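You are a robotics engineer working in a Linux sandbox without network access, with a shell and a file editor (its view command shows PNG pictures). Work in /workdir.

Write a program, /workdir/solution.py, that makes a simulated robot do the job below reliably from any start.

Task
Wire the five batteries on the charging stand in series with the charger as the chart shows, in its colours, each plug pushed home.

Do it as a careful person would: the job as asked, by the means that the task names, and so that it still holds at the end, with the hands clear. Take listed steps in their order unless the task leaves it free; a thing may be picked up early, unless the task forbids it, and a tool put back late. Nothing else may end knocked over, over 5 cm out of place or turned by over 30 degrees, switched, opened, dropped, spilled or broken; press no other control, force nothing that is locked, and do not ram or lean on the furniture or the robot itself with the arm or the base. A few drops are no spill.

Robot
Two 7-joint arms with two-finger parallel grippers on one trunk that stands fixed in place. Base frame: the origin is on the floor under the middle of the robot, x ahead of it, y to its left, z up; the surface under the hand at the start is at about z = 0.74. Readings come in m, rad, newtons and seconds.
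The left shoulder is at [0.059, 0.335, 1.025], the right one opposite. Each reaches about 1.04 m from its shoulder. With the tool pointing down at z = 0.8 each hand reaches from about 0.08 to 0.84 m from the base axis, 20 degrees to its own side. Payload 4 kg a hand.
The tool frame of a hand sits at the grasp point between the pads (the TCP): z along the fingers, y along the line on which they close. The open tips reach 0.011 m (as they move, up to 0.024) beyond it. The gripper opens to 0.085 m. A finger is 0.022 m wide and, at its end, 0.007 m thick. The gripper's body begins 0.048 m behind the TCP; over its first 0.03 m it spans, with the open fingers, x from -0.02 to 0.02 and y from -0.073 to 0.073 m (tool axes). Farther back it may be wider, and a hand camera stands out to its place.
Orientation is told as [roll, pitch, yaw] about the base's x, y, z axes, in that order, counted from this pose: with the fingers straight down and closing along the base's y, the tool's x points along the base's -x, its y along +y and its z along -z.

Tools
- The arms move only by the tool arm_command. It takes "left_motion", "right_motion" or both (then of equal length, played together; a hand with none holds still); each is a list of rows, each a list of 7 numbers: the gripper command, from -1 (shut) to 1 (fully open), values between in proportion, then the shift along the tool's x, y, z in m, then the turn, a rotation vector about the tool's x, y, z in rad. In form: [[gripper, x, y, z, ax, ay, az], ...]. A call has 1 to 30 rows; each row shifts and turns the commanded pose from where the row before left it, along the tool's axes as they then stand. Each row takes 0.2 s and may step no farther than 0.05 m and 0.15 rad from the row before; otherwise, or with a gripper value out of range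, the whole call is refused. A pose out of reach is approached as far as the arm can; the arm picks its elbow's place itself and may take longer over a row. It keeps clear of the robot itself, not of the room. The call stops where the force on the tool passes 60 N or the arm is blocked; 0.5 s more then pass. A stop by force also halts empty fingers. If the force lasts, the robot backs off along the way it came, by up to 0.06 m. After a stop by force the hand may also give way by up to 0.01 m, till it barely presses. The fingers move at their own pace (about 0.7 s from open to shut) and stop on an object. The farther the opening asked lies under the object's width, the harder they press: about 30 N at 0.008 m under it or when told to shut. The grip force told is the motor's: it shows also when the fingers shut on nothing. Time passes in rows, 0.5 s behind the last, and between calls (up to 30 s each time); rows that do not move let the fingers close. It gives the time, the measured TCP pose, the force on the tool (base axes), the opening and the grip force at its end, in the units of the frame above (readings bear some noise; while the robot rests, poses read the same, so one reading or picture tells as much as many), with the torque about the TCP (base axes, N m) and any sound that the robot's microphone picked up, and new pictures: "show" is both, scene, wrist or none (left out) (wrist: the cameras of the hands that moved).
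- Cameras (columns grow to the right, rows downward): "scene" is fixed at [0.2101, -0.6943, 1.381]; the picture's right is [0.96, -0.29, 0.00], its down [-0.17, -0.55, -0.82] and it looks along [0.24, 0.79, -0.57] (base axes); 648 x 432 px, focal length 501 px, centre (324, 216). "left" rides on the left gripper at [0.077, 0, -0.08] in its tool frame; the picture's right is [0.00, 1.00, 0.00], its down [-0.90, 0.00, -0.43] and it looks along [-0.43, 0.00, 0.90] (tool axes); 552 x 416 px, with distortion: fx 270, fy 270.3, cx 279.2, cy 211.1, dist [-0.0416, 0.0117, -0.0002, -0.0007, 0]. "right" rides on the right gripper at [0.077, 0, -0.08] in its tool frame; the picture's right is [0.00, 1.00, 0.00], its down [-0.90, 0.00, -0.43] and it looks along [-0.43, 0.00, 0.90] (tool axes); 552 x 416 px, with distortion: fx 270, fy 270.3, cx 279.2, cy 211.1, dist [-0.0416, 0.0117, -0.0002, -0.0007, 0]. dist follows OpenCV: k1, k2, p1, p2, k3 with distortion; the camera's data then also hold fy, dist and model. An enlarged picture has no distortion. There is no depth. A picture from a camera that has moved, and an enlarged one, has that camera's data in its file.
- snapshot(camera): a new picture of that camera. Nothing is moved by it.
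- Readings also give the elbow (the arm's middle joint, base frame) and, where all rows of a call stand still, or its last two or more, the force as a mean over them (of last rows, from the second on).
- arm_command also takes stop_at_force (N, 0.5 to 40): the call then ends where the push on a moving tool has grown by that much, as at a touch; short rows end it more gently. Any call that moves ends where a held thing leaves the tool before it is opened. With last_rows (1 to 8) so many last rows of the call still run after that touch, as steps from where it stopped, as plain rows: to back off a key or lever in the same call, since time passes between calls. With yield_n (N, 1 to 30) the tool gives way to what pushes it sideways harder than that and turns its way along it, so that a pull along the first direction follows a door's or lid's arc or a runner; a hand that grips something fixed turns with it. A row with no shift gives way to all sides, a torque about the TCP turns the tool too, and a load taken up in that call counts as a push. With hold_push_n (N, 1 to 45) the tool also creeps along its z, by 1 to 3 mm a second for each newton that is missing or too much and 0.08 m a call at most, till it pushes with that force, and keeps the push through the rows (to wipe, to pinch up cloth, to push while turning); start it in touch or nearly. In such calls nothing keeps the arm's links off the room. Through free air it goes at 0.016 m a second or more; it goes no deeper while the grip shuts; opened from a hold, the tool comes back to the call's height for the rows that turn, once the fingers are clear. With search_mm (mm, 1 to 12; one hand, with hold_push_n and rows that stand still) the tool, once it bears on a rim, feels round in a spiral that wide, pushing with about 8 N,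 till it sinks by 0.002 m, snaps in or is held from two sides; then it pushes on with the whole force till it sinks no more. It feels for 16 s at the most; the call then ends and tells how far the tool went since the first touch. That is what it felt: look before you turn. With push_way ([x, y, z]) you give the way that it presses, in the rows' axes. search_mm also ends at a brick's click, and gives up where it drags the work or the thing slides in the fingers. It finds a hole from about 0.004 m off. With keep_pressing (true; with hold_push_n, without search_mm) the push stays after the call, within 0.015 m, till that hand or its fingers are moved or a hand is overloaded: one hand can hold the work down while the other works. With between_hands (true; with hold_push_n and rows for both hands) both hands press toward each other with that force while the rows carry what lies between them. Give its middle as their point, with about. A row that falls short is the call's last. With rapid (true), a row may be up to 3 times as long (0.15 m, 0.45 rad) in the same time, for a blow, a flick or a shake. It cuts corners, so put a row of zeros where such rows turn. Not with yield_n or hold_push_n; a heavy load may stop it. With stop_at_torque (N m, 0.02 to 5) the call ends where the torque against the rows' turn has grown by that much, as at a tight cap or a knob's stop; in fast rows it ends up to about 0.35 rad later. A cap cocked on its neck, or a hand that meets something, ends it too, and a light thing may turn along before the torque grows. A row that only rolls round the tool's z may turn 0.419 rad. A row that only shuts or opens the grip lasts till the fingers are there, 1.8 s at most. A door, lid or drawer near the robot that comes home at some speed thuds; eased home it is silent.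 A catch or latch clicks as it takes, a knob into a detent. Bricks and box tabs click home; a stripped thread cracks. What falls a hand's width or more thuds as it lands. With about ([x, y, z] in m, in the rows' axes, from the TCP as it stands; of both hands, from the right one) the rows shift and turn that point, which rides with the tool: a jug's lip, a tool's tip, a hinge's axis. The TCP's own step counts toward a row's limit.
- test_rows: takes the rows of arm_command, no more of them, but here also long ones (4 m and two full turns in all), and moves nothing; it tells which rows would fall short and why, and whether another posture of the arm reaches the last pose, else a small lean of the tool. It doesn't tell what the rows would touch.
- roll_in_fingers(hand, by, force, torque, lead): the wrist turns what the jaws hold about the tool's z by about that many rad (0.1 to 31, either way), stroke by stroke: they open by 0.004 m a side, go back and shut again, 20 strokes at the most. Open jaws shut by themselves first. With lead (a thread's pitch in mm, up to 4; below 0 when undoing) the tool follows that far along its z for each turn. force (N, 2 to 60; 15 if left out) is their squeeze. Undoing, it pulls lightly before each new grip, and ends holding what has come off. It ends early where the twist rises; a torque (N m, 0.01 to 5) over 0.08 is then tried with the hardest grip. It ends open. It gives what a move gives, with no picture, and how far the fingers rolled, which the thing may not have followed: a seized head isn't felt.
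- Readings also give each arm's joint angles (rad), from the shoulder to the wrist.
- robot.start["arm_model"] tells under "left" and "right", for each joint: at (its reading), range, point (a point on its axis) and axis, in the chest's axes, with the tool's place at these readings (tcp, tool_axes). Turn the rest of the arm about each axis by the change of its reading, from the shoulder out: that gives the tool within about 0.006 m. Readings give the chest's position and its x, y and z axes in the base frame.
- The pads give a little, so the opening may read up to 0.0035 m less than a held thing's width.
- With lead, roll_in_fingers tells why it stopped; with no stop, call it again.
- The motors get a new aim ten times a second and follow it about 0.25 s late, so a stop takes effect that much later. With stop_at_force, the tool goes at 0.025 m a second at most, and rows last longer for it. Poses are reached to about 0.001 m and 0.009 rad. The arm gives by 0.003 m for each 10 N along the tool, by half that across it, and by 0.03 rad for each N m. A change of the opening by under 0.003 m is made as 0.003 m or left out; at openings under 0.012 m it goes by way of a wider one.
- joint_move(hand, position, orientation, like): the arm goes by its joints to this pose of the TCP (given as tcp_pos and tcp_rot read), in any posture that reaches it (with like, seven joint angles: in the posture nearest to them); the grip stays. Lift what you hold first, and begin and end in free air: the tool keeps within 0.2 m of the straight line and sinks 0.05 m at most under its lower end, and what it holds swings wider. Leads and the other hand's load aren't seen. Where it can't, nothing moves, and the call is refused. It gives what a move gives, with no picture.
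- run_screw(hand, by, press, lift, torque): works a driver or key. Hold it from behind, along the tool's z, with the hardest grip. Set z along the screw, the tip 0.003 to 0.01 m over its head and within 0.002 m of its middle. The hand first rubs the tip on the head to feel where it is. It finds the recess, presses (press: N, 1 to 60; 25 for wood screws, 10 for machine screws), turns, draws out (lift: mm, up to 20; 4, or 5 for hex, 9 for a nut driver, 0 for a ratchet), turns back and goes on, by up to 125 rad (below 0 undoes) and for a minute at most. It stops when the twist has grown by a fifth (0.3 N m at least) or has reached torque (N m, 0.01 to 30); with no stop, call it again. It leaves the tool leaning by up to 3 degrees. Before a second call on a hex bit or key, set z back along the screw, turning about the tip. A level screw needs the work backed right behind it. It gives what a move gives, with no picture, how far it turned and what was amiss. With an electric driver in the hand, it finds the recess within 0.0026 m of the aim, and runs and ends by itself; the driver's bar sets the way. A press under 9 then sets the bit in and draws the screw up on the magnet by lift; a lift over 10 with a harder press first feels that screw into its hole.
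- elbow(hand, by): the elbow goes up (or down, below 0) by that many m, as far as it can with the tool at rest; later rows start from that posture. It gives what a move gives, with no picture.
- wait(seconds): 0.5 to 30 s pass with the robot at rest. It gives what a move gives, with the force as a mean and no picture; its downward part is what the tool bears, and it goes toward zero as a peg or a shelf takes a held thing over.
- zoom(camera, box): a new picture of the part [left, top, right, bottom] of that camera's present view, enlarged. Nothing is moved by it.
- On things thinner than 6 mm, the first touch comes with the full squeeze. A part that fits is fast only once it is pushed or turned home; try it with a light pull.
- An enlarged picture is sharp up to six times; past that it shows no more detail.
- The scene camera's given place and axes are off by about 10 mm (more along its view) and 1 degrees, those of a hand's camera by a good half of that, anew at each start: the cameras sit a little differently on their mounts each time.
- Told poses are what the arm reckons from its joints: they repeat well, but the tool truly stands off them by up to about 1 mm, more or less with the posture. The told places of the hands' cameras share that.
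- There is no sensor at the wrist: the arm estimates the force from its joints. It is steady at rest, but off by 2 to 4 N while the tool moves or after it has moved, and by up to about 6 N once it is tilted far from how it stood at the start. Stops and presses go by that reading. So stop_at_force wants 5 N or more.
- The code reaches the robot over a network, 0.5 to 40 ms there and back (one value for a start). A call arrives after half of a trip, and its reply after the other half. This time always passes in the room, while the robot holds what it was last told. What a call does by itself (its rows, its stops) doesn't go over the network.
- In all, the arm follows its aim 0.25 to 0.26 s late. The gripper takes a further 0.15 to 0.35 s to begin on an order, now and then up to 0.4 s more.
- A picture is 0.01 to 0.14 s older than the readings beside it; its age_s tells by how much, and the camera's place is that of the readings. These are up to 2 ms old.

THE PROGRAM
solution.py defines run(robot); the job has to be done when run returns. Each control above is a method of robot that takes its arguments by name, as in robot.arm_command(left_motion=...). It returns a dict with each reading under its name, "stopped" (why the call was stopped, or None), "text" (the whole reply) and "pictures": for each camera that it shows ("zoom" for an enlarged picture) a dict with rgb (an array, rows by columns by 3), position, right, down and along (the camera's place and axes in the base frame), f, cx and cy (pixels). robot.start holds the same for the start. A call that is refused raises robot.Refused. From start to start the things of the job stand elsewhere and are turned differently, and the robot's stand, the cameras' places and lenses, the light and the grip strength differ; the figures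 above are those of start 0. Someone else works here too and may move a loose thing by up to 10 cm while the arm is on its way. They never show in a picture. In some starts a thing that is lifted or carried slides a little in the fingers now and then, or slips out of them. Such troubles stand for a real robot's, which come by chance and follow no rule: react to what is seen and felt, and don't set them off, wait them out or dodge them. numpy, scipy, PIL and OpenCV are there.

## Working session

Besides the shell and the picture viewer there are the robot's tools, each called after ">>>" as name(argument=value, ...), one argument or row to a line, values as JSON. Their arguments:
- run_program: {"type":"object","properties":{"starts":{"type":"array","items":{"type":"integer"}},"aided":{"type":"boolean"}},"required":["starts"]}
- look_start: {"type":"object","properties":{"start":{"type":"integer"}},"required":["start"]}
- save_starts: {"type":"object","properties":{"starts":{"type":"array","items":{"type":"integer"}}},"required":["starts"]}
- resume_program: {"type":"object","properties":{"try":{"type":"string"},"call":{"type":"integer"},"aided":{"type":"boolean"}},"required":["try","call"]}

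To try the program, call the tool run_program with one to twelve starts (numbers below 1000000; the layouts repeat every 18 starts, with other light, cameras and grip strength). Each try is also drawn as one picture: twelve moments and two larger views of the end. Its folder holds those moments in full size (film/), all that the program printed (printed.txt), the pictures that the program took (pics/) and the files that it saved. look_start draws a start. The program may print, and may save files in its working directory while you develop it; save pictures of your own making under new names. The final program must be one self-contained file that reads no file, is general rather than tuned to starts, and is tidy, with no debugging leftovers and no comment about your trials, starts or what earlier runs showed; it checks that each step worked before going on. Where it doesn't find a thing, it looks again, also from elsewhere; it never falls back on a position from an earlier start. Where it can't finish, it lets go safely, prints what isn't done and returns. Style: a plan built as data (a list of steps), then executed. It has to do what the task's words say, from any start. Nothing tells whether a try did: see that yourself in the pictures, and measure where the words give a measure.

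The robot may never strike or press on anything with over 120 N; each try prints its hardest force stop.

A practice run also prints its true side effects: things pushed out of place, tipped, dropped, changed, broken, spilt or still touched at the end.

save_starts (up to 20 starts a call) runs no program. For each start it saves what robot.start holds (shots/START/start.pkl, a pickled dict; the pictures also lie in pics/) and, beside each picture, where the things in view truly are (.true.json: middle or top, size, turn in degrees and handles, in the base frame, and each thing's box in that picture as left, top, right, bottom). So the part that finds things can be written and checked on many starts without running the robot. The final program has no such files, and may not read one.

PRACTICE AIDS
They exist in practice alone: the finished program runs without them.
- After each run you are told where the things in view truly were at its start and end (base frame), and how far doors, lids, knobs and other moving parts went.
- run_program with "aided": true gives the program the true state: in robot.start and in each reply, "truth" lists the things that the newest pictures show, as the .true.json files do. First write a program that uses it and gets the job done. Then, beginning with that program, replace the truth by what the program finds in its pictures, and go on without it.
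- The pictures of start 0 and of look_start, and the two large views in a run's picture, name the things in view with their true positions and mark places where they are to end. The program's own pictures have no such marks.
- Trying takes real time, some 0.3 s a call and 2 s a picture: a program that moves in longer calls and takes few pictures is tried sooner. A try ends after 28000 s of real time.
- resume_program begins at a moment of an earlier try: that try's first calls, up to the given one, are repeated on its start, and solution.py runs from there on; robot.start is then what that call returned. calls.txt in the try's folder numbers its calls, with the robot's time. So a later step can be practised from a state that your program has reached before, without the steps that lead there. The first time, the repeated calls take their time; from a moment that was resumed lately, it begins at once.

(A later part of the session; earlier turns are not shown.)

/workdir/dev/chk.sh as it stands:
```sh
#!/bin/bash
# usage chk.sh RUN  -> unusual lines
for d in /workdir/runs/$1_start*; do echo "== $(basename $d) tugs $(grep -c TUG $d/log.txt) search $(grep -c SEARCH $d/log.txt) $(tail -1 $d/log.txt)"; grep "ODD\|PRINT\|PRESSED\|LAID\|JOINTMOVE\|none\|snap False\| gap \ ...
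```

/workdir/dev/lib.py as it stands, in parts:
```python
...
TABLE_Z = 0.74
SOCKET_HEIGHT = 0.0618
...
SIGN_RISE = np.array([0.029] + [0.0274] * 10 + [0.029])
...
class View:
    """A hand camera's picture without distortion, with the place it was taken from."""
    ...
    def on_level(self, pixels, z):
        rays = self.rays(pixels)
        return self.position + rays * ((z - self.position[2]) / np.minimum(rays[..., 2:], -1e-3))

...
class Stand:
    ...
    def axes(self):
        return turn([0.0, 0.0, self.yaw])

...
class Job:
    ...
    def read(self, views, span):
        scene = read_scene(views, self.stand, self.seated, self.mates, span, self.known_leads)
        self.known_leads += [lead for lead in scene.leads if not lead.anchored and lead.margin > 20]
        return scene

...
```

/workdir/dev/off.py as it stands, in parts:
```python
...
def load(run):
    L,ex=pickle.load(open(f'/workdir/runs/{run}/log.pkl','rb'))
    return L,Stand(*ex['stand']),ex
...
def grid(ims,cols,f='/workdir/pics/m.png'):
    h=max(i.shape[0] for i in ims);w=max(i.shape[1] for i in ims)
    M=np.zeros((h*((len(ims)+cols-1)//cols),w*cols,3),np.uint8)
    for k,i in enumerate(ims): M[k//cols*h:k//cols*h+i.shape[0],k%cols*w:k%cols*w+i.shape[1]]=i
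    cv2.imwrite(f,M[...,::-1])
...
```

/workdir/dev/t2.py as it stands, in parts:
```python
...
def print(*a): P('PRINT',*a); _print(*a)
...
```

>>> run_program(
  starts=[13116,14125,15134,16143,17152,18161,20002,20016,21006,22016,23018,24007],
)

```text
start 13116: the program ran to its end; ended at 15 s after 12 calls; force stops 0; side effects: none; picture: runs/026_start13116/film.png
truly, at the start (base frame, m): red lead middle [0.377, 0.04, 0.743]; red plug middle [0.476, 0.043, 0.747], turned -100.0 degrees; red plug middle [0.469, 0.002, 0.747], turned -100.0 degrees; blue lead middle [0.372, 0.144, 0.743]; blue plug middle [0.436, 0.221, 0.747], turned -52.0 degrees; blue plug middle [0.462, 0.188, 0.747], turned -52.0 degrees; blue lead middle [0.357, -0.111, 0.743]; blue plug middle [0.441, -0.058, 0.747], turned -70.0 degrees; blue plug middle [0.456, -0.097, 0.747], turned -70.0 degrees; blue lead middle [0.333, -0.171, 0.747]; blue plug middle [0.416, -0.126, 0.748], turned 127.0 degrees; blue plug middle [0.43, -0.169, 0.747], turned 86.0 degrees; blue lead middle [0.257, -0.354, 0.743]; blue plug middle [0.354, -0.33, 0.747], turned -89.0 degrees; blue plug middle [0.355, -0.372, 0.747], turned -89.0 degrees; black lead middle [0.361, -0.235, 0.743]
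truly, at the end (base frame, m): red lead middle [0.377, 0.04, 0.743]; red plug middle [0.476, 0.043, 0.747], turned -100.0 degrees; red plug middle [0.469, 0.002, 0.747], turned -100.0 degrees; blue lead middle [0.372, 0.144, 0.743]; blue plug middle [0.436, 0.221, 0.747], turned -52.0 degrees; blue plug middle [0.462, 0.188, 0.747], turned -52.0 degrees; blue lead middle [0.357, -0.111, 0.743]; blue plug middle [0.441, -0.058, 0.747], turned -70.0 degrees; blue plug middle [0.456, -0.097, 0.747], turned -70.0 degrees; blue lead middle [0.333, -0.171, 0.747]; blue plug middle [0.416, -0.126, 0.748], turned 127.0 degrees; blue plug middle [0.43, -0.169, 0.747], turned 86.0 degrees; blue lead middle [0.257, -0.354, 0.743]; black lead middle [0.361, -0.235, 0.743]; black plug middle [0.461, -0.244, 0.747], turned -108.0 degrees; black plug middle [0.448, -0.284, 0.747], turned -106.0 degrees
The work is broken off: the charging stand was not found.
Not done: no lead is plugged in.
real 11

start 14125: the program ran to its end; ended at 693 s after 430 calls; force stops 0; side effects: none; picture: runs/026_start14125/film.png
truly, at the start (base frame, m): red lead middle [0.469, 0.147, 0.743]; red plug middle [0.568, 0.16, 0.747], turned -94.0 degrees; red plug middle [0.565, 0.119, 0.747], turned -94.0 degrees; blue lead middle [0.397, 0.225, 0.743]; blue plug middle [0.495, 0.243, 0.747], turned -92.0 degrees; blue plug middle [0.494, 0.201, 0.747], turned -92.0 degrees; blue lead middle [0.471, -0.012, 0.745]; blue plug middle [0.555, 0.049, 0.747], turned -65.0 degrees; blue plug middle [0.564, 0.008, 0.747], turned -63.0 degrees; blue lead middle [0.455, -0.065, 0.745]; blue plug middle [0.552, -0.049, 0.747], turned -91.0 degrees; blue plug middle [0.553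, -0.079, 0.747], turned -88.0 degrees; blue lead middle [0.458, -0.318, 0.743]; blue plug middle [0.558, -0.311, 0.747], turned -98.0 degrees; blue plug middle [0.552, -0.353, 0.747], turned -98.0 degrees; black lead middle [0.433, -0.176, 0.743]
truly, at the end (base frame, m): red lead middle [0.55, 0.223, 0.782]; red plug middle [0.63, 0.27, 0.802], turned -90.0 degrees; red plug middle [0.63, 0.184, 0.802], turned -90.0 degrees; blue lead middle [0.536, 0.121, 0.781]; blue plug middle [0.63, 0.148, 0.802], turned -90.0 degrees; blue plug middle [0.63, 0.096, 0.802], turned -90.0 degrees; blue lead middle [0.536, 0.011, 0.786]; blue plug middle [0.63, 0.06, 0.802], turned -90.0 degrees; blue plug middle [0.63, -0.028, 0.802], turned -90.0 degrees; blue lead middle [0.536, -0.027, 0.795]; blue plug middle [0.63, 0.008, 0.802], turned -90.0 degrees; blue plug middle [0.629, -0.08, 0.802], turned -91.0 degrees; blue lead middle [0.536, -0.159, 0.784]; blue plug middle [0.63, -0.116, 0.802], turned -90.0 degrees; blue plug middle [0.63, -0.204, 0.802], turned -90.0 degrees; black lead middle [0.537, -0.228, 0.787]
All twelve plugs are home, wired as the chart shows.
real 943

start 15134: the program ran to its end; ended at 639 s after 415 calls; force stops 0; side effects: none; picture: runs/026_start15134/film.png
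truly, at the start (base frame, m): red lead middle [0.485, 0.185, 0.743]; red plug middle [0.574, 0.229, 0.747], turned -76.0 degrees; red plug middle [0.584, 0.189, 0.747], turned -76.0 degrees; blue lead middle [0.42, 0.352, 0.743]; blue plug middle [0.52, 0.357, 0.747], turned -99.0 degrees; blue plug middle [0.513, 0.316, 0.747], turned -99.0 degrees; blue lead middle [0.446, 0.042, 0.747]; blue plug middle [0.52, 0.113, 0.747], turned -55.0 degrees; blue plug middle [0.542, 0.066, 0.748], turned -64.0 degrees; blue lead middle [0.439, 0.033, 0.743]; blue plug middle [0.539, 0.02, 0.747], turned -109.0 degrees; blue plug middle [0.522, -0.022, 0.747], turned -111.0 degrees; blue lead middle [0.433, -0.237, 0.743]; blue plug middle [0.532, -0.221, 0.747], turned -93.0 degrees; blue plug middle [0.53, -0.263, 0.747], turned -93.0 degrees; black lead middle [0.405, -0.143, 0.743]
truly, at the end (base frame, m): red lead middle [0.535, 0.278, 0.787]; red plug middle [0.63, 0.32, 0.802], turned -90.0 degrees; red plug middle [0.63, 0.234, 0.802], turned -90.0 degrees; blue lead middle [0.534, 0.17, 0.786]; blue plug middle [0.63, 0.198, 0.802], turned -90.0 degrees; blue plug middle [0.63, 0.146, 0.802], turned -90.0 degrees; blue lead middle [0.535, 0.065, 0.786]; blue plug middle [0.629, 0.11, 0.802], turned -90.0 degrees; blue plug middle [0.63, 0.022, 0.802], turned -90.0 degrees; blue lead middle [0.539, 0.025, 0.79]; blue plug middle [0.63, 0.058, 0.802], turned -91.0 degrees; blue plug middle [0.63, -0.031, 0.802], turned -89.0 degrees; blue lead middle [0.536, -0.109, 0.784]; blue plug middle [0.63, -0.066, 0.802], turned -90.0 degrees; blue plug middle [0.63, -0.154, 0.802], turned -90.0 degrees; black lead middle [0.537, -0.178, 0.787]
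All twelve plugs are home, wired as the chart shows.
real 837

start 16143: the program ran to its end; ended at 631 s after 402 calls; force stops 0; side effects: none; picture: runs/026_start16143/film.png
truly, at the start (base frame, m): red lead middle [0.341, 0.154, 0.743]; red plug middle [0.44, 0.139, 0.747], turned -111.0 degrees; red plug middle [0.425, 0.1, 0.747], turned -111.0 degrees; blue lead middle [0.316, 0.22, 0.743]; blue plug middle [0.416, 0.23, 0.747], turned -96.0 degrees; blue plug middle [0.411, 0.188, 0.747], turned -97.0 degrees; blue lead middle [0.313, -0.017, 0.743]; blue plug middle [0.413, -0.009, 0.747], turned -98.0 degrees; blue plug middle [0.407, -0.051, 0.747], turned -98.0 degrees; blue lead middle [0.38, -0.138, 0.745]; blue plug middle [0.474, -0.107, 0.747], turned -87.0 degrees; blue plug middle [0.477, -0.149, 0.747], turned -87.0 degrees; blue lead middle [0.334, -0.385, 0.743]; blue plug middle [0.414, -0.326, 0.747], turned -66.0 degrees; blue plug middle [0.431, -0.364, 0.747], turned -66.0 degrees; black lead middle [0.28, -0.138, 0.743]
truly, at the end (base frame, m): red lead middle [0.435, 0.178, 0.787]; red plug middle [0.53, 0.22, 0.802], turned -90.0 degrees; red plug middle [0.53, 0.134, 0.802], turned -90.0 degrees; blue lead middle [0.434, 0.07, 0.787]; blue plug middle [0.53, 0.098, 0.802], turned -90.0 degrees; blue plug middle [0.53, 0.046, 0.802], turned -90.0 degrees; blue lead middle [0.435, -0.035, 0.787]; blue plug middle [0.53, 0.01, 0.802], turned -90.0 degrees; blue plug middle [0.53, -0.078, 0.802], turned -90.0 degrees; blue lead middle [0.435, -0.088, 0.788]; blue plug middle [0.53, -0.042, 0.802], turned -90.0 degrees; blue plug middle [0.53, -0.13, 0.802], turned -91.0 degrees; blue lead middle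 [0.435, -0.209, 0.786]; blue plug middle [0.53, -0.166, 0.802], turned -90.0 degrees; black lead middle [0.439, -0.269, 0.788]; black plug middle [0.53, -0.34, 0.802], turned -90.0 degrees
All twelve plugs are home, wired as the chart shows.
real 815

start 17152: the program ran to its end; ended at 1615 s after 993 calls; force stops 0; side effects: none; picture: runs/026_start17152/film.png
truly, at the start (base frame, m): red lead middle [0.465, 0.144, 0.743]; red plug middle [0.566, 0.141, 0.747], turned -110.0 degrees; red plug middle [0.552, 0.102, 0.747], turned -110.0 degrees; blue lead middle [0.383, 0.253, 0.743]; blue plug middle [0.474, 0.21, 0.747], turned -128.0 degrees; blue plug middle [0.448, 0.177, 0.747], turned -128.0 degrees; blue lead middle [0.453, -0.004, 0.743]; blue plug middle [0.549, 0.022, 0.747], turned -87.0 degrees; blue plug middle [0.552, -0.02, 0.747], turned -87.0 degrees; blue lead middle [0.442, -0.134, 0.743]; blue plug middle [0.533, -0.092, 0.747], turned -78.0 degrees; blue plug middle [0.542, -0.133, 0.747], turned -78.0 degrees; blue lead middle [0.451, -0.355, 0.743]; blue plug middle [0.535, -0.301, 0.747], turned -70.0 degrees; blue plug middle [0.549, -0.34, 0.747], turned -70.0 degrees; black lead middle [0.409, -0.225, 0.743]
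truly, at the end (base frame, m): red lead middle [0.536, 0.171, 0.785]; red plug middle [0.63, 0.22, 0.802], turned -90.0 degrees; red plug middle [0.63, 0.134, 0.802], turned -90.0 degrees; blue lead middle [0.534, 0.07, 0.788]; blue plug middle [0.63, 0.098, 0.802], turned -90.0 degrees; blue plug middle [0.63, 0.046, 0.802], turned -90.0 degrees; blue lead middle [0.535, -0.036, 0.785]; blue plug middle [0.63, 0.01, 0.802], turned -90.0 degrees; blue plug middle [0.63, -0.042, 0.802], turned -90.0 degrees; blue lead middle [0.552, -0.262, 0.769]; blue plug middle [0.624, -0.388, 0.748], turned -138.0 degrees; black lead middle [0.548, -0.276, 0.773]; black plug middle [0.63, -0.34, 0.802], turned -91.0 degrees
The blue plug for plus of battery 5: the plug is no longer where it was seen. Looking again.
The blue plug for plus of battery 5: the fingers did not shut on the cable. Looking again.
The blue plug for plus of battery 5: the fingers did not shut on the cable. Looking again.
The blue plug for plus of battery 5: the plug is no longer where it was seen. Looking again.
The blue plug for plus of battery 5: the plug is no longer where it was seen. Looking again.
Not done: no blue plug is home in plus of battery 5.
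real 1738

start 18161: the program ran to its end; ended at 662 s after 420 calls; force stops 0; side effects: none; picture: runs/026_start18161/film.png
truly, at the start (base frame, m): red lead middle [0.344, 0.103, 0.743]; red plug middle [0.441, 0.125, 0.747], turned -89.0 degrees; red plug middle [0.442, 0.083, 0.747], turned -89.0 degrees; blue lead middle [0.344, 0.207, 0.743]; blue plug middle [0.432, 0.254, 0.747], turned -74.0 degrees; blue plug middle [0.443, 0.214, 0.747], turned -74.0 degrees; blue lead middle [0.367, 0.007, 0.743]; blue plug middle [0.465, 0.026, 0.747], turned -92.0 degrees; blue plug middle [0.464, -0.016, 0.747], turned -92.0 degrees; blue lead middle [0.379, -0.133, 0.743]; blue plug middle [0.479, -0.124, 0.747], turned -97.0 degrees; blue plug middle [0.473, -0.166, 0.747], turned -97.0 degrees; blue lead middle [0.34, -0.368, 0.743]; blue plug middle [0.438, -0.35, 0.747], turned -92.0 degrees; blue plug middle [0.437, -0.392, 0.747], turned -92.0 degrees; black lead middle [0.379, -0.262, 0.743]
truly, at the end (base frame, m): red lead middle [0.435, 0.177, 0.787]; blue lead middle [0.434, 0.071, 0.787]; blue plug middle [0.53, 0.046, 0.802], turned -90.0 degrees; blue lead middle [0.435, -0.036, 0.785]; blue plug middle [0.53, 0.01, 0.802], turned -90.0 degrees; blue plug middle [0.53, -0.078, 0.802], turned -90.0 degrees; blue lead middle [0.435, -0.085, 0.787]; blue plug middle [0.53, -0.042, 0.802], turned -90.0 degrees; blue plug middle [0.53, -0.13, 0.802], turned -90.0 degrees; blue lead middle [0.436, -0.209, 0.784]; blue plug middle [0.53, -0.166, 0.802], turned -90.0 degrees; blue plug middle [0.53, -0.254, 0.802], turned -90.0 degrees; black lead middle [0.439, -0.274, 0.786]; black plug middle [0.53, -0.218, 0.802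], turned -90.0 degrees; black plug middle [0.53, -0.34, 0.802], turned -90.0 degrees
All twelve plugs are home, wired as the chart shows.
real 886

start 20002: the program ran to its end; ended at 881 s after 507 calls; force stops 0; side effects: none; picture: runs/026_start20002/film.png
truly, at the start (base frame, m): red lead middle [0.292, 0.191, 0.743]; red plug middle [0.391, 0.2, 0.747], turned -97.0 degrees; red plug middle [0.386, 0.158, 0.747], turned -97.0 degrees; blue lead middle [0.377, 0.384, 0.743]; blue plug middle [0.476, 0.397, 0.747], turned -95.0 degrees; blue plug middle [0.472, 0.355, 0.747], turned -95.0 degrees; blue lead middle [0.38, 0.14, 0.744]; blue plug middle [0.464, 0.183, 0.747], turned -67.0 degrees; blue plug middle [0.48, 0.145, 0.747], turned -67.0 degrees; blue lead middle [0.386, 0.052, 0.743]; blue plug middle [0.483, 0.077, 0.747], turned -88.0 degrees; blue plug middle [0.484, 0.035, 0.747], turned -88.0 degrees; blue lead middle [0.313, -0.211, 0.745]; blue plug middle [0.413, -0.2, 0.747], turned -95.0 degrees; blue plug middle [0.408, -0.243, 0.747], turned -97.0 degrees; black lead middle [0.37, -0.178, 0.743]
truly, at the end (base frame, m): red lead middle [0.435, 0.279, 0.787]; red plug middle [0.53, 0.32, 0.802], turned -90.0 degrees; red plug middle [0.53, 0.234, 0.802], turned -91.0 degrees; blue lead middle [0.434, 0.171, 0.788]; blue plug middle [0.53, 0.198, 0.802], turned -90.0 degrees; blue plug middle [0.53, 0.146, 0.802], turned -90.0 degrees; blue lead middle [0.437, 0.075, 0.785]; blue plug middle [0.53, 0.11, 0.802], turned -91.0 degrees; blue plug middle [0.53, 0.022, 0.802], turned -90.0 degrees; blue lead middle [0.435, 0.015, 0.787]; blue plug middle [0.53, 0.058, 0.802], turned -90.0 degrees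; blue plug middle [0.53, -0.03, 0.802], turned -90.0 degrees; blue lead middle [0.435, -0.109, 0.785]; blue plug middle [0.53, -0.066, 0.802], turned -90.0 degrees; blue plug middle [0.53, -0.154, 0.802], turned -90.0 degrees; black lead middle [0.438, -0.18, 0.787]
All twelve plugs are home, wired as the chart shows.
real 1078

start 20016: the program ran to its end; ended at 1118 s after 676 calls; force stops 0; side effects: none; picture: runs/026_start20016/film.png
truly, at the start (base frame, m): red lead middle [0.326, 0.207, 0.743]; red plug middle [0.42, 0.239, 0.747], turned -81.0 degrees; red plug middle [0.424, 0.21, 0.747], turned -77.0 degrees; blue lead middle [0.262, 0.2, 0.745]; blue plug middle [0.344, 0.258, 0.747], turned -66.0 degrees; blue plug middle [0.362, 0.211, 0.747], turned -73.0 degrees; blue lead middle [0.392, 0.082, 0.743]; blue plug middle [0.491, 0.098, 0.747], turned -93.0 degrees; blue plug middle [0.488, 0.056, 0.747], turned -93.0 degrees; blue lead middle [0.319, -0.042, 0.743]; blue plug middle [0.408, 0.003, 0.747], turned -74.0 degrees; blue plug middle [0.419, -0.038, 0.747], turned -78.0 degrees; blue lead middle [0.318, -0.215, 0.743]; blue plug middle [0.418, -0.22, 0.747], turned -105.0 degrees; blue plug middle [0.407, -0.26, 0.747], turned -105.0 degrees; black lead middle [0.29, -0.159, 0.746]
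truly, at the end (base frame, m): red lead middle [0.436, 0.278, 0.785]; red plug middle [0.53, 0.32, 0.802], turned -90.0 degrees; red plug middle [0.53, 0.234, 0.802], turned -89.0 degrees; blue lead middle [0.434, 0.169, 0.787]; blue plug middle [0.53, 0.198, 0.802], turned -90.0 degrees; blue plug middle [0.53, 0.146, 0.802], turned -90.0 degrees; blue lead middle [0.435, 0.064, 0.786]; blue plug middle [0.53, 0.11, 0.802], turned -90.0 degrees; blue plug middle [0.53, 0.022, 0.802], turned -90.0 degrees; blue lead middle [0.435, 0.014, 0.788]; blue plug middle [0.53, 0.058, 0.802], turned -90.0 degrees; blue plug middle [0.53, -0.03, 0.802], turned -90.0 degrees; blue lead middle [0.462, -0.14, 0.777]; blue plug middle [0.53, -0.066, 0.802], turned -90.0 degrees; blue plug middle [0.53, -0.154, 0.802], turned -90.0 degrees; black lead middle [0.437, -0.179, 0.794]
The blue plug for plus of battery 5: the fingers did not shut on the cable. Looking again.
All twelve plugs are home, wired as the chart shows.
real 1382

start 21006: the program ran to its end; ended at 1270 s after 711 calls; force stops 0; side effects: none; picture: runs/026_start21006/film.png
truly, at the start (base frame, m): red lead middle [0.326, 0.207, 0.743]; red plug middle [0.42, 0.239, 0.747], turned -81.0 degrees; red plug middle [0.424, 0.21, 0.747], turned -77.0 degrees; blue lead middle [0.262, 0.2, 0.745]; blue plug middle [0.344, 0.258, 0.747], turned -66.0 degrees; blue plug middle [0.362, 0.211, 0.747], turned -73.0 degrees; blue lead middle [0.392, 0.082, 0.743]; blue plug middle [0.491, 0.098, 0.747], turned -93.0 degrees; blue plug middle [0.488, 0.056, 0.747], turned -93.0 degrees; blue lead middle [0.319, -0.042, 0.743]; blue plug middle [0.408, 0.003, 0.747], turned -74.0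 degrees; blue plug middle [0.419, -0.038, 0.747], turned -78.0 degrees; blue lead middle [0.318, -0.215, 0.743]; blue plug middle [0.418, -0.22, 0.747], turned -105.0 degrees; blue plug middle [0.407, -0.26, 0.747], turned -105.0 degrees; black lead middle [0.29, -0.159, 0.746]
truly, at the end (base frame, m): red lead middle [0.435, 0.278, 0.786]; red plug middle [0.53, 0.32, 0.802], turned -90.0 degrees; red plug middle [0.53, 0.234, 0.802], turned -90.0 degrees; blue lead middle [0.434, 0.17, 0.786]; blue plug middle [0.53, 0.198, 0.802], turned -91.0 degrees; blue plug middle [0.53, 0.146, 0.802], turned -90.0 degrees; blue lead middle [0.435, 0.064, 0.786]; blue plug middle [0.53, 0.11, 0.802], turned -90.0 degrees; blue plug middle [0.53, 0.022, 0.802], turned -90.0 degrees; blue lead middle [0.435, 0.016, 0.787]; blue plug middle [0.53, 0.058, 0.802], turned -90.0 degrees; blue plug middle [0.53, -0.03, 0.802], turned -90.0 degrees; blue lead middle [0.435, -0.109, 0.787]; blue plug middle [0.53, -0.066, 0.802], turned -90.0 degrees; blue plug middle [0.53, -0.154, 0.802], turned -90.0 degrees; black lead middle [0.499, -0.146, 0.834]
The black plug for minus of the charger: something is in the way of the fingers. Looking again.
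The black plug for minus of battery 5: something is in the way of the fingers. Looking again.
The black plug for minus of battery 5: something is in the way of the fingers. Looking again.
The black plug for minus of battery 5: the plug did not snap home. Looking again.
All twelve plugs are home, wired as the chart shows.
real 1414

start 22016: the program ran to its end; ended at 660 s after 419 calls; force stops 0; side effects: none; picture: runs/026_start22016/film.png
truly, at the start (base frame, m): red lead middle [0.365, 0.01, 0.743]; red plug middle [0.454, 0.054, 0.747], turned -76.0 degrees; red plug middle [0.464, 0.013, 0.747], turned -76.0 degrees; blue lead middle [0.413, 0.177, 0.743]; blue plug middle [0.509, 0.149, 0.747], turned -119.0 degrees; blue plug middle [0.488, 0.112, 0.747], turned -119.0 degrees; blue lead middle [0.364, -0.08, 0.746]; blue plug middle [0.443, -0.034, 0.749], turned 130.0 degrees; blue plug middle [0.46, -0.059, 0.747], turned 96.0 degrees; blue lead middle [0.424, -0.146, 0.743]; blue plug middle [0.524, -0.149, 0.747], turned -101.0 degrees; blue plug middle [0.514, -0.188, 0.747], turned -104.0 degrees; blue lead middle [0.36, -0.404, 0.746]; blue plug middle [0.456, -0.407, 0.747], turned 95.0 degrees; blue plug middle [0.449, -0.435, 0.749], turned 61.0 degrees; black lead middle [0.417, -0.294, 0.743]
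truly, at the end (base frame, m): red lead middle [0.485, 0.128, 0.786]; red plug middle [0.58, 0.17, 0.802], turned -90.0 degrees; red plug middle [0.58, 0.084, 0.802], turned -90.0 degrees; blue lead middle [0.484, 0.021, 0.787]; blue plug middle [0.58, 0.048, 0.802], turned -91.0 degrees; blue plug middle [0.58, -0.004, 0.802], turned -90.0 degrees; blue lead middle [0.495, -0.087, 0.785]; blue plug middle [0.58, -0.04, 0.802], turned 90.0 degrees; blue plug middle [0.58, -0.128, 0.802], turned 90.0 degrees; blue lead middle [0.485, -0.134, 0.788]; blue plug middle [0.58, -0.092, 0.802], turned -90.0 degrees; blue plug middle [0.58, -0.18, 0.802], turned -90.0 degrees; blue lead middle [0.495, -0.262, 0.794]; blue plug middle [0.58, -0.304, 0.802], turned -89.0 degrees; blue plug middle [0.58, -0.216, 0.802], turned 90.0 degrees; black lead middle [0.487, -0.327, 0.79]
All twelve plugs are home, wired as the chart shows.
real 875

start 23018: the program ran to its end; ended at 645 s after 422 calls; force stops 0; side effects: none; picture: runs/026_start23018/film.png
truly, at the start (base frame, m): red lead middle [0.485, 0.185, 0.743]; red plug middle [0.574, 0.229, 0.747], turned -76.0 degrees; red plug middle [0.584, 0.189, 0.747], turned -76.0 degrees; blue lead middle [0.42, 0.352, 0.743]; blue plug middle [0.52, 0.357, 0.747], turned -99.0 degrees; blue plug middle [0.513, 0.316, 0.747], turned -99.0 degrees; blue lead middle [0.446, 0.042, 0.747]; blue plug middle [0.52, 0.113, 0.747], turned -55.0 degrees; blue plug middle [0.542, 0.066, 0.748], turned -64.0 degrees; blue lead middle [0.439, 0.033, 0.743]; blue plug middle [0.539, 0.02, 0.747], turned -109.0 degrees; blue plug middle [0.522, -0.022, 0.747], turned -111.0 degrees; blue lead middle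 [0.433, -0.237, 0.743]; blue plug middle [0.532, -0.221, 0.747], turned -93.0 degrees; blue plug middle [0.53, -0.263, 0.747], turned -93.0 degrees; black lead middle [0.405, -0.143, 0.743]
truly, at the end (base frame, m): blue lead middle [0.534, 0.171, 0.786]; blue plug middle [0.63, 0.146, 0.802], turned -90.0 degrees; blue lead middle [0.536, 0.065, 0.785]; blue plug middle [0.63, 0.11, 0.802], turned -90.0 degrees; blue plug middle [0.63, 0.022, 0.802], turned -90.0 degrees; blue lead middle [0.538, 0.025, 0.79]; blue plug middle [0.63, 0.058, 0.802], turned -91.0 degrees; blue plug middle [0.63, -0.031, 0.802], turned -89.0 degrees; blue lead middle [0.536, -0.11, 0.785]; blue plug middle [0.63, -0.066, 0.802], turned -90.0 degrees; blue plug middle [0.63, -0.154, 0.802], turned -90.0 degrees; black lead middle [0.552, -0.173, 0.794]; black plug middle [0.63, -0.118, 0.802], turned -91.0 degrees; black plug middle [0.63, -0.24, 0.802], turned -90.0 degrees; small plate group middle [0.54, -0.84, 0.8], turned -90.0 degrees; plus end group middle [0.54, -0.876, 0.816], turned 90.0 degrees
All twelve plugs are home, wired as the chart shows.
real 853

start 24007: the program ran to its end; ended at 829 s after 506 calls; force stops 0; side effects: none; picture: runs/026_start24007/film.png
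truly, at the start (base frame, m): red lead middle [0.469, 0.147, 0.743]; red plug middle [0.567, 0.161, 0.747], turned -94.0 degrees; red plug middle [0.564, 0.119, 0.747], turned -94.0 degrees; blue lead middle [0.397, 0.225, 0.743]; blue plug middle [0.495, 0.243, 0.747], turned -92.0 degrees; blue plug middle [0.494, 0.201, 0.747], turned -92.0 degrees; blue lead middle [0.471, -0.012, 0.745]; blue plug middle [0.555, 0.049, 0.747], turned -65.0 degrees; blue plug middle [0.564, 0.008, 0.747], turned -63.0 degrees; blue lead middle [0.455, -0.065, 0.745]; blue plug middle [0.552, -0.049, 0.747], turned -91.0 degrees; blue plug middle [0.553, -0.079, 0.747], turned -88.0 degrees; blue lead middle [0.458, -0.318, 0.743]; blue plug middle [0.558, -0.311, 0.747], turned -98.0 degrees; blue plug middle [0.552, -0.352, 0.747], turned -98.0 degrees; black lead middle [0.433, -0.176, 0.743]
truly, at the end (base frame, m): red lead middle [0.548, 0.225, 0.782]; red plug middle [0.63, 0.184, 0.802], turned -90.0 degrees; blue lead middle [0.536, 0.121, 0.779]; blue plug middle [0.63, 0.148, 0.802], turned -90.0 degrees; blue plug middle [0.63, 0.096, 0.802], turned -90.0 degrees; blue lead middle [0.536, 0.013, 0.785]; blue plug middle [0.63, 0.06, 0.802], turned -90.0 degrees; blue plug middle [0.63, -0.028, 0.802], turned -90.0 degrees; blue lead middle [0.537, -0.025, 0.79]; blue plug middle [0.63, 0.008, 0.802], turned -90.0 degrees; blue plug middle [0.63, -0.08, 0.802], turned -89.0 degrees; blue lead middle [0.535, -0.159, 0.786]; blue plug middle [0.63, -0.116, 0.802], turned -90.0 degrees; blue plug middle [0.63, -0.204, 0.802], turned -90.0 degrees; black lead middle [0.538, -0.228, 0.786]; black plug middle [0.63, -0.168, 0.802], turned -90.0 degrees
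All twelve plugs are home, wired as the chart shows.
real 1042
```

```bash
cd /workdir; cat runs/026_start13116/log.txt | cut -c1-200; cat > dev/o24.py <<'EOF'
exec(open('/workdir/dev/off.py').read())
L,ex=pickle.load(open(f'/workdir/runs/{sys.argv[1]}/log.pkl','rb'))
ims=[]
for l in L[:3]:
    v=View(*l['args'])
    rgb = cv2.GaussianBlur(v.rgb.astype(np.float32), (0, 0), 0.7)
    med=np.median(rgb[:150].reshape(-1, 3), axis=0); rgb = rgb / med; print(med)
    r=(rgb[..., 0] - rgb[..., 1]) / (rgb[..., 0] + rgb[..., 1] + 0.1)
    ims+=[v.rgb,np.dstack([np.clip(r*500,0,255),(r>0.13)*255,0*r]).astype(np.uint8)]
grid(ims,2)
EOF
python3 dev/o24.py 026_start13116
```

```text
[  11s c11 v5] PRINT The work is broken off: the charging stand was not found.
[  15s c12 v5] PRINT Not done: no lead is plugged in.
[  15s c12 v5] real 11
[184.5119 191.1378 186.3917]
[155.9881 161.1892 155.1359]
[177.2499 183.6495 178.2996]
```

View /workdir/pics/m.png

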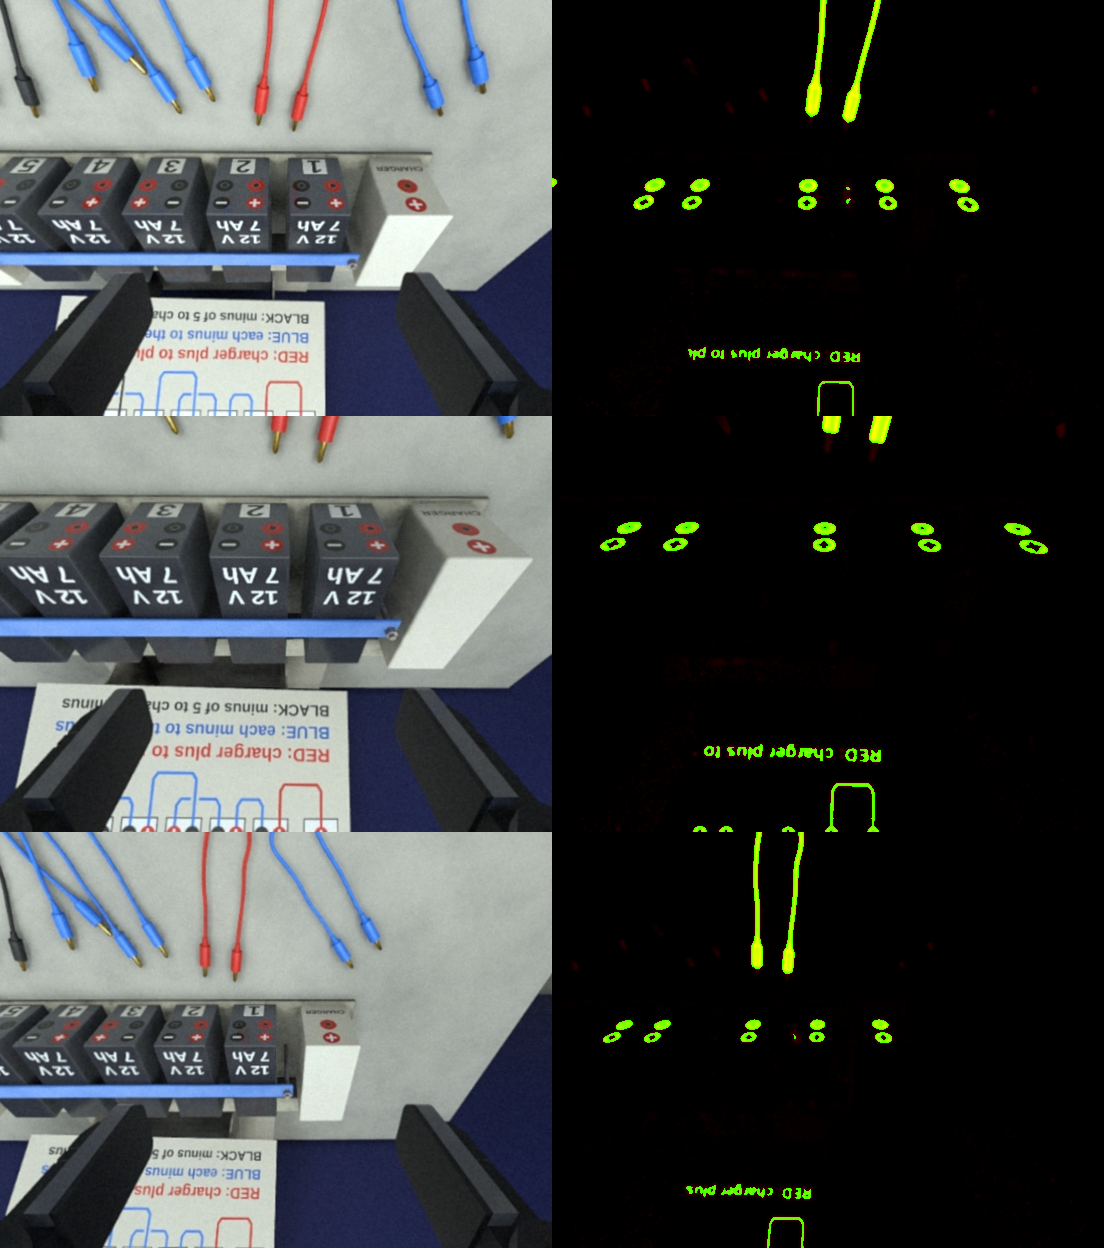

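```bash
cd /workdir; sed -i 's/L\[:3\]/L[3:5]/' dev/o24.py; cat >> dev/o24.py <<'EOF'
for l in L[:5]:
    view=View(*l['args'])
    rgb = cv2.GaussianBlur(view.rgb.astype(np.float32), (0, 0), 0.7)
    rgb = rgb / np.median(rgb[:150].reshape(-1, 3), axis=0)
    red = (rgb[..., 0] - rgb[..., 1]) / (rgb[..., 0] + rgb[..., 1] + 0.1) > 0.13
    _, _, stats, centres = cv2.connectedComponentsWithStats(red.astype(np.uint8))
    centres = centres[(stats[:, 4] >= 10) & (stats[:, 2:4].max(1) < 36)]
    level = TABLE_Z + SOCKET_HEIGHT
    low, high = view.on_level(centres, level), view.on_level(centres, level + SIGN_RISE[1])
    D=np.linalg.norm(low[:, None, :2] - high[None, :, :2], axis=2).min(1, initial=1.0)
    print(view.position,view.axes[:,2]); print(np.c_[centres,low[:,:2],D][centres[:,1]<260])
EOF
python3 dev/o24.py 026_start13116
```

```text
[177.5625 184.3495 178.8827]
[181.6855 188.2889 183.1198]
[0.3079 0.0203 1.0432] [ 0.7472 -0.0016 -0.6646]
[[  1.6286 181.8571   0.5294  -0.3154   0.0456]
 [102.2559 184.6019   0.5332  -0.1954   0.0024]
 [147.592  184.8109   0.5332  -0.1401   0.0024]
 [255.851  185.2644   0.5331  -0.0082   0.0014]
 [332.2266 185.4631   0.5329   0.0848   0.0015]
 [407.0091 185.6818   0.5327   0.1756   0.0042]
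 [295.5    188.       0.5374   0.0403   0.0067]
 [ 91.1649 201.9381   0.564   -0.2249   0.0402]
 [139.2623 202.2787   0.5642  -0.1622   0.0357]
 [254.672  202.3968   0.5635  -0.0116   0.0292]
 [335.483  202.6591   0.5633   0.0935   0.0302]
 [415.5467 204.0514   0.5652   0.1983   0.0355]
 [295.625  200.375    0.5593   0.0415   0.0286]]
[0.3978 0.0005 1.0434] [ 0.7475 -0.0021 -0.6643]
[[278.9431   7.8161   0.4469  -0.0004   0.0056]
 [327.2822  12.6452   0.4497   0.0353   0.0071]
 [ 76.5455 111.3      0.5282  -0.1939   0.0015]
 [134.5531 111.4602   0.5281  -0.1383   0.0014]
 [272.4017 112.0568   0.5281  -0.0065   0.0009]
 [369.9862 112.47     0.5282   0.0867   0.001 ]
 [465.1373 112.7639   0.5281   0.1773   0.0036]
 [ 60.5236 127.8115   0.546   -0.22     0.0301]
 [122.7692 127.9856   0.5459  -0.1573   0.0245]
 [272.0441 128.5463   0.5458  -0.0071   0.0168]
 [377.1582 128.949    0.5458   0.0983   0.0201]
 [481.1579 130.5132   0.547    0.2032   0.0286]]
[0.3045 0.1    1.1178] [ 0.6419  0.0002 -0.7668]
[[200.6797 192.3047   0.5344  -0.0125   0.001 ]
 [265.0317 192.2302   0.5344   0.0804   0.0008]
 [327.7239 192.1418   0.5344   0.1709   0.0024]
 [ 71.879  192.5645   0.5345  -0.1985   0.0019]
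 [109.8828 192.4844   0.5345  -0.1437   0.0015]
 [ 59.5304 205.1217   0.5577  -0.2285   0.036 ]
 [ 99.8727 204.9636   0.5575  -0.1679   0.032 ]
 [196.1043 204.687    0.5572  -0.0237   0.0244]
 [264.4138 204.5172   0.5571   0.0787   0.022 ]
 [331.1053 205.2331   0.5587   0.1788   0.0231]]
[ 0.3201 -0.0804  1.0888] [ 0.7126  0.0012 -0.7016]
[[ 94.8165 167.9241   0.532   -0.3197   0.0014]
 [195.6369 167.9299   0.5322  -0.1883   0.0011]
 [237.8516 167.8452   0.5321  -0.1332   0.0011]
 [337.5886 167.6835   0.532   -0.0031   0.0011]
 [408.4774 167.5742   0.5319   0.0895   0.0015]
 [477.4395 167.4968   0.5318   0.1796   0.0043]
 [ 83.8947 181.9624   0.5555  -0.346    0.0339]
 [190.5245 181.8671   0.5555  -0.2004   0.0252]
 [235.2411 181.8227   0.5555  -0.1393   0.0232]
 [341.0645 181.7161   0.5555   0.0054   0.0239]
 [416.5328 181.5839   0.5554   0.1086   0.0288]
 [490.4932 182.5068   0.5571   0.2108   0.0358]]
[0.2622 0.0001 1.0338] [ 0.6787  0.0011 -0.7344]
[[ 30.1919 245.4242   0.541   -0.33     0.0042]
 [130.7524 245.5971   0.5407  -0.1962   0.0033]
 [172.803  245.6768   0.5407  -0.1403   0.0028]
 [273.3413 245.9856   0.5407  -0.0065   0.0019]
 [343.7333 245.8462   0.54     0.0871   0.0029]
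 [412.684  246.033    0.54     0.1788   0.0053]
 [308.6667 246.2778   0.5411   0.0406   0.0333]]
```

View /workdir/pics/m.png

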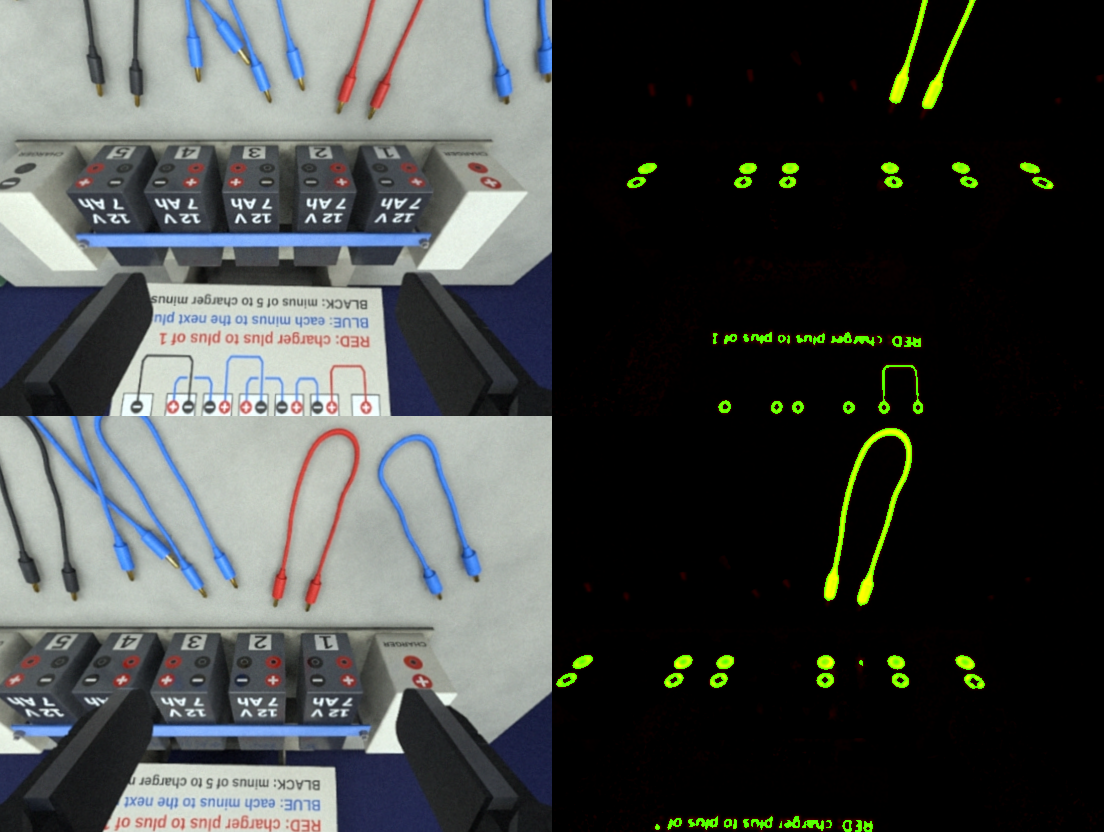

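```bash
cd /workdir; nproc; cat > dev/o25.py <<'EOF'
exec(open('/workdir/dev/off.py').read())
M=[]; seen=set()
for d in sorted(glob.glob('/workdir/runs/0[12]*_start*/log.pkl')):
    run=d.split('/')[-2]
    if run[4:] in seen or run<'016': continue
    try: L,stand,ex=load(run); ex['mount']
    except Exception as e: continue
    seen.add(run[4:]); M+=list(ex['mount'].values())
    n=sum(not l['args'][2].any() for l in L)
    pickle.dump(([l['args'] for l in L[:n]],ex['stand'],ex['mount']),open(f'/tmp/cal_{run[4:]}.pkl','wb'))
    if n!=11: print(run,n,stand.middle)
M=np.array(M); print(len(M),'mean',M.mean(0),'\nstd',M.std(0),'\nmax',abs(M).max(0))
EOF
python3 dev/o25.py; bash dev/chk.sh 026 170 | head -120
```

```text
2
016_start19 12 [ 0.59   -0.0603  0.8016]
017_start30 14 [ 0.5404 -0.1097  0.8022]
018_start48 14 [ 0.5397 -0.1107  0.8017]
90 mean [ 0.0001  0.0003  0.0006  0.0001 -0.0008  0.0002] 
std [0.0037 0.0034 0.0064 0.0063 0.0066 0.0076] 
max [0.0091 0.0099 0.0148 0.0161 0.0144 0.0207]
== 026_start13116 tugs 0 search 0 [  15s c12 v5] real 11
[  11s c11 v5] PRINT The work is broken off: the charging stand was not found.
[  15s c12 v5] PRINT Not done: no lead is plugged in.
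== 026_start14125 tugs 3 search 0 [ 693s c430 v122] real 943
[ 201s c113 v32]   ODD l err [ 1.5  2.8 -0.6] F [ 2.4  4.1 -1.1] op 0.0032 gf 21.8   [0.805, 1.038, -0.127, 0.997, 0.126, 1.115, 1.735]
[ 209s c116 v32]   ODD l err [  8.1   9.3 -64.2] F [ 3.5  2.7 -4.2] op 0.0232 gf 0.1 stopped in row 13 (left hand): the force on the tool changed by as muc  [0.796, 0.953
[ 211s c117 v32]   ODD l err [ 12.1  14.6 -50.1] F [ 3.2  4.3 -5.5] op 0.0232 gf 0.0 stopped in row 6 (left hand): the force on the tool changed by as much  [0.796, 0.948
[ 216s c118 v32]   ODD l err [-2.5 -3.8  2.9] F [-0.6  0.1  0.4] op 0.0232 gf 0.1   [0.763, 1.016, -0.164, 1.018, 0.15, 1.108, 1.756]
== 026_start15134 tugs 2 search 0 [ 639s c415 v121] real 837
== 026_start16143 tugs 2 search 0 [ 631s c402 v119] real 815
== 026_start17152 tugs 3 search 1 [1615s c993 v419] real 1738
[ 336s c208 v48] CHOICE none
[ 354s c221 v54] CHOICE none
[ 389s c236 v62] PRINT The blue plug for plus of battery 5: the plug is no longer where it was seen. Looking again.
[ 398s c242 v65] CHOICE none
[ 416s c255 v71] CHOICE none
[ 443s c268 v78] CHOICE none
[ 464s c281 v84] CHOICE none
[ 485s c288 v87] CHOICE none
[ 504s c301 v93] CHOICE none
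[ 524s c308 v96] CHOICE none
[ 543s c321 v102] CHOICE none
[ 564s c328 v105] CHOICE none
[ 585s c341 v111] CHOICE none
[ 628s c356 v114] PRINT The blue plug for plus of battery 5: the fingers did not shut on the cable. Looking again.
[ 640s c363 v117] CHOICE none
[ 873s c528 v180] CHOICE none
[ 891s c541 v186] CHOICE none
[ 919s c554 v193] CHOICE none
[ 940s c567 v199] CHOICE none
[ 959s c574 v202] CHOICE none
[ 977s c587 v208] CHOICE none
[ 996s c594 v211] CHOICE none
[1017s c607 v217] CHOICE none
[1049s c616 v220]   ODD r err [-0.1  1.4  3.1] F [-3.3  1.6  6.9] op 0.0182 gf 0.3   [0.014, 0.675, -0.094, 1.888, 0.639, 0.407, 1.916]
[1063s c621 v220] PRINT The blue plug for plus of battery 5: the fingers did not shut on the cable. Looking again.
[1081s c629 v224] PRINT The blue plug for plus of battery 5: the plug is no longer where it was seen. Looking again.
[1090s c635 v227] CHOICE none
[1109s c648 v233] CHOICE none
[1137s c661 v240] CHOICE none
[1156s c674 v246] CHOICE none
[1175s c681 v249] CHOICE none
[1194s c694 v255] CHOICE none
[1277s c769 v303] PRINT The blue plug for plus of battery 5: the plug is no longer where it was seen. Looking again.
[1286s c775 v306] CHOICE none
[1304s c788 v312] CHOICE none
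[1330s c801 v319] CHOICE none
[1348s c814 v325] CHOICE none
[1373s c825 v330] CHOICE none
[1394s c838 v336] CHOICE none
[1410s c845 v339] CHOICE none
[1429s c858 v345] CHOICE none
[1447s c865 v348] CHOICE none
[1466s c878 v354] CHOICE none
[1482s c885 v357] CHOICE none
[1501s c898 v363] CHOICE none
[1518s c905 v366] CHOICE none
[1537s c918 v372] CHOICE none
[1552s c925 v375] CHOICE none
[1615s c993 v419] PRINT Not done: no blue plug is home in plus of battery 5.
== 026_start18161 tugs 3 search 1 [ 662s c420 v122] real 886
== 026_start20002 tugs 8 search 3 [ 881s c507 v137] real 1078
== 026_start20016 tugs 2 search 1 [1118s c676 v246] real 1382
[ 343s c210 v48] CHOICE none
[ 360s c223 v54] CHOICE none
[ 388s c236 v61] CHOICE none
[ 407s c249 v67] CHOICE none
[ 458s c263 v70] PRINT The blue plug for plus of battery 5: the fingers did not shut on the cable. Looking again.
[ 465s c269 v73] CHOICE none
[ 485s c282 v79] CHOICE none
[ 515s c295 v86] CHOICE none
[ 537s c308 v92] CHOICE none
[ 560s c315 v95] CHOICE none
[ 579s c328 v101] CHOICE none
[ 603s c335 v104] CHOICE none
[ 624s c348 v110] CHOICE none
[ 642s c355 v113] CHOICE none
[ 661s c368 v119] CHOICE none
[ 700s c381 v123]   ODD r err [3.4 0.2 0.7] F [4.8 1.1 0.3] op 0.0141 gf 26.0   [0.126, 0.693, -0.648, 2.227, 1.117, 0.422, 2.272]
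[ 744s c404 v127]   ODD l err [ 1.  -1.1  3. ] F [-1.3  2.1  7.7] op 0.0244 gf 0.0   [0.841, 1.117, -0.454, 1.038, 0.604, 1.349, 0.41]
[ 747s c406 v127]   ODD l err [-1.2  1.  -3.3] F [-1.9  2.3  1.9] op 0.0141 gf 25.8   [0.852, 1.098, -0.459, 1.004, 0.588, 1.401, 0.422]
[ 944s c553 v187] CHOICE none
[1015s c579 v194] LAID
== 026_start21006 tugs 11 search 1 [1270s c711 v206] real 1414
[ 393s c223 v52]   ODD l err [-3.9  1.1 -0.5] F [-0.8  1.1  1.6] op 0.0207 gf 0.1   [1.009, 1.014, -0.658, 1.274, 0.967, 1.477, 0.611]
[ 406s c228 v53]   ODD l err [-1.1  0.1  4.1] F [-3.5  1.   8.8] op 0.0203 gf 0.2   [0.969, 1.089, -0.572, 1.293, 0.965, 1.367, 0.539]
[ 409s c230 v53]   ODD l err [ 1.6  0.3 -3.7] F [0.9 0.4 1.1] op 0.0236 gf 0.0   [1.025, 1.033, -0.597, 1.192, 0.901, 1.494, 0.599]
[ 409s c230 v53] PRINT The black plug for minus of the charger: something is in the way of the fingers. Looking again.
[ 414s c231 v53]   ODD l err [-0.9 -1.8  2.5] F [-1.2  0.5  1.3] op 0.0851 gf 0.0   [-0.787, 0.321, -0.394, 1.445, 0.12, 1.393, 2.335]
[ 637s c324 v74]   ODD l err [ 2.3  1.5 -2.1] F [-1.6  0.2  1.7] op 0.0181 gf 0.0   [0.934, 1.052, -0.642, 0.97, 0.578, 1.272, 1.433]
[ 670s c334 v74]   ODD l err [-1.8  0.4 -2.8] F [-0.9 -0.4  1.7] op 0.0851 gf 0.0   [-0.733, 0.318, -0.305, 1.456, 0.091, 1.381, 2.368]
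[ 744s c361 v81]   ODD l err [-2.2 -1.9 12.7] F [-0.6  1.2  2.2] op 0.0217 gf 0.1 stopped in row 5 (left hand): the force on the tool changed by as much  [0.923, 1.117, -
[ 745s c362 v81]   ODD l err [-2.6 -1.7 12.8] F [-0.6  0.1  1.8] op 0.0217 gf 0.1 stopped in row 3 (left hand): the force on the tool changed by as much  [0.929, 1.115, -
[ 747s c364 v81] PRINT The black plug for minus of battery 5: something is in the way of the fingers. Looking again.
[ 752s c365 v81]   ODD l err [ 1.  -2.1  2.6] F [-1.2  0.2  1.1] op 0.0851 gf 0.1   [-0.857, 0.342, -0.513, 1.436, 0.173, 1.403, 2.286]
[ 776s c373 v84]   ODD l err [ 2.2 -0.   2.6] F [0.1 0.5 1.3] op 0.0177 gf 0.0   [1.049, 1.007, -0.719, 1.171, 0.935, 1.29, 1.138]
[ 853s c399 v87]   ODD l err [ 2.1 -1.6  1.7] F [-1.8  1.1  0.5] op 0.0851 gf 0.1   [-0.824, 0.342, -0.463, 1.429, 0.152, 1.407, 2.3]
[ 872s c409 v91]   ODD r err [-1.8  0.2  9.8] F [-0.3 -0.9  2. ] op 0.0213 gf 0.1 stopped in row 6 (right hand): the force on the tool changed by as muc  [-0.051, 0.63, -
[ 873s c410 v91]   ODD r err [-0.5  0.3  8.2] F [ 0.8 -1.1  0.7] op 0.0213 gf 0.0 stopped in row 3 (right hand): the force on the tool changed by as muc  [-0.035, 0.63, -
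[ 876s c412 v91] PRINT The black plug for minus of battery 5: something is in the way of the fingers. Looking again.
[ 957s c449 v98]   ODD l err [-2.2  0.6 -2.3] F [-1.2  1.8  1.1] op 0.0851 gf 0.1   [-0.723, 0.318, -0.297, 1.454, 0.093, 1.384, 2.365]
[1032s c504 v102] LAID
[1032s c504 v102] PRINT The black plug for minus of battery 5: the plug did not snap home. Looking again.
== 026_start22016 tugs 2 search 1 [ 660s c419 v119] real 875
[  81s c47 v21]   ODD l err [-0.6 -0.7  3.1] F [-2.7  0.3  6.5] op 0.0204 gf 0.0   [0.937, 0.852, -0.031, 1.564, 0.457, 0.805, 1.162]
== 026_start23018 tugs 2 search 0 [ 645s c422 v121] real 853
== 026_start24007 tugs 3 search 0 [ 829s c506 v162] real 1042
[ 193s c111 v32]   ODD l err [3.5 2.6 0.6] F [6.6 3.7 1.7] op 0.0035 gf 31.0   [1.002, 0.941, -0.068, 1.272, 0.449, 0.949, 1.396]
[ 198s c113 v32]   ODD l err [-4.7 -2.9  0.2] F [2.1 1.9 1. ] op 0.0235 gf 0.0   [1.026, 0.873, -0.089, 1.246, 0.436, 1.051, 1.403]
[ 456s c264 v62] CHOICE none
[ 473s c277 v68] CHOICE none
[ 500s c290 v75] CHOICE none
[ 519s c303 v81] CHOICE none
[ 536s c310 v84] CHOICE none
[ 553s c323 v90] CHOICE none
[ 573s c330 v93] CHOICE none
[ 591s c343 v99] CHOICE none
```

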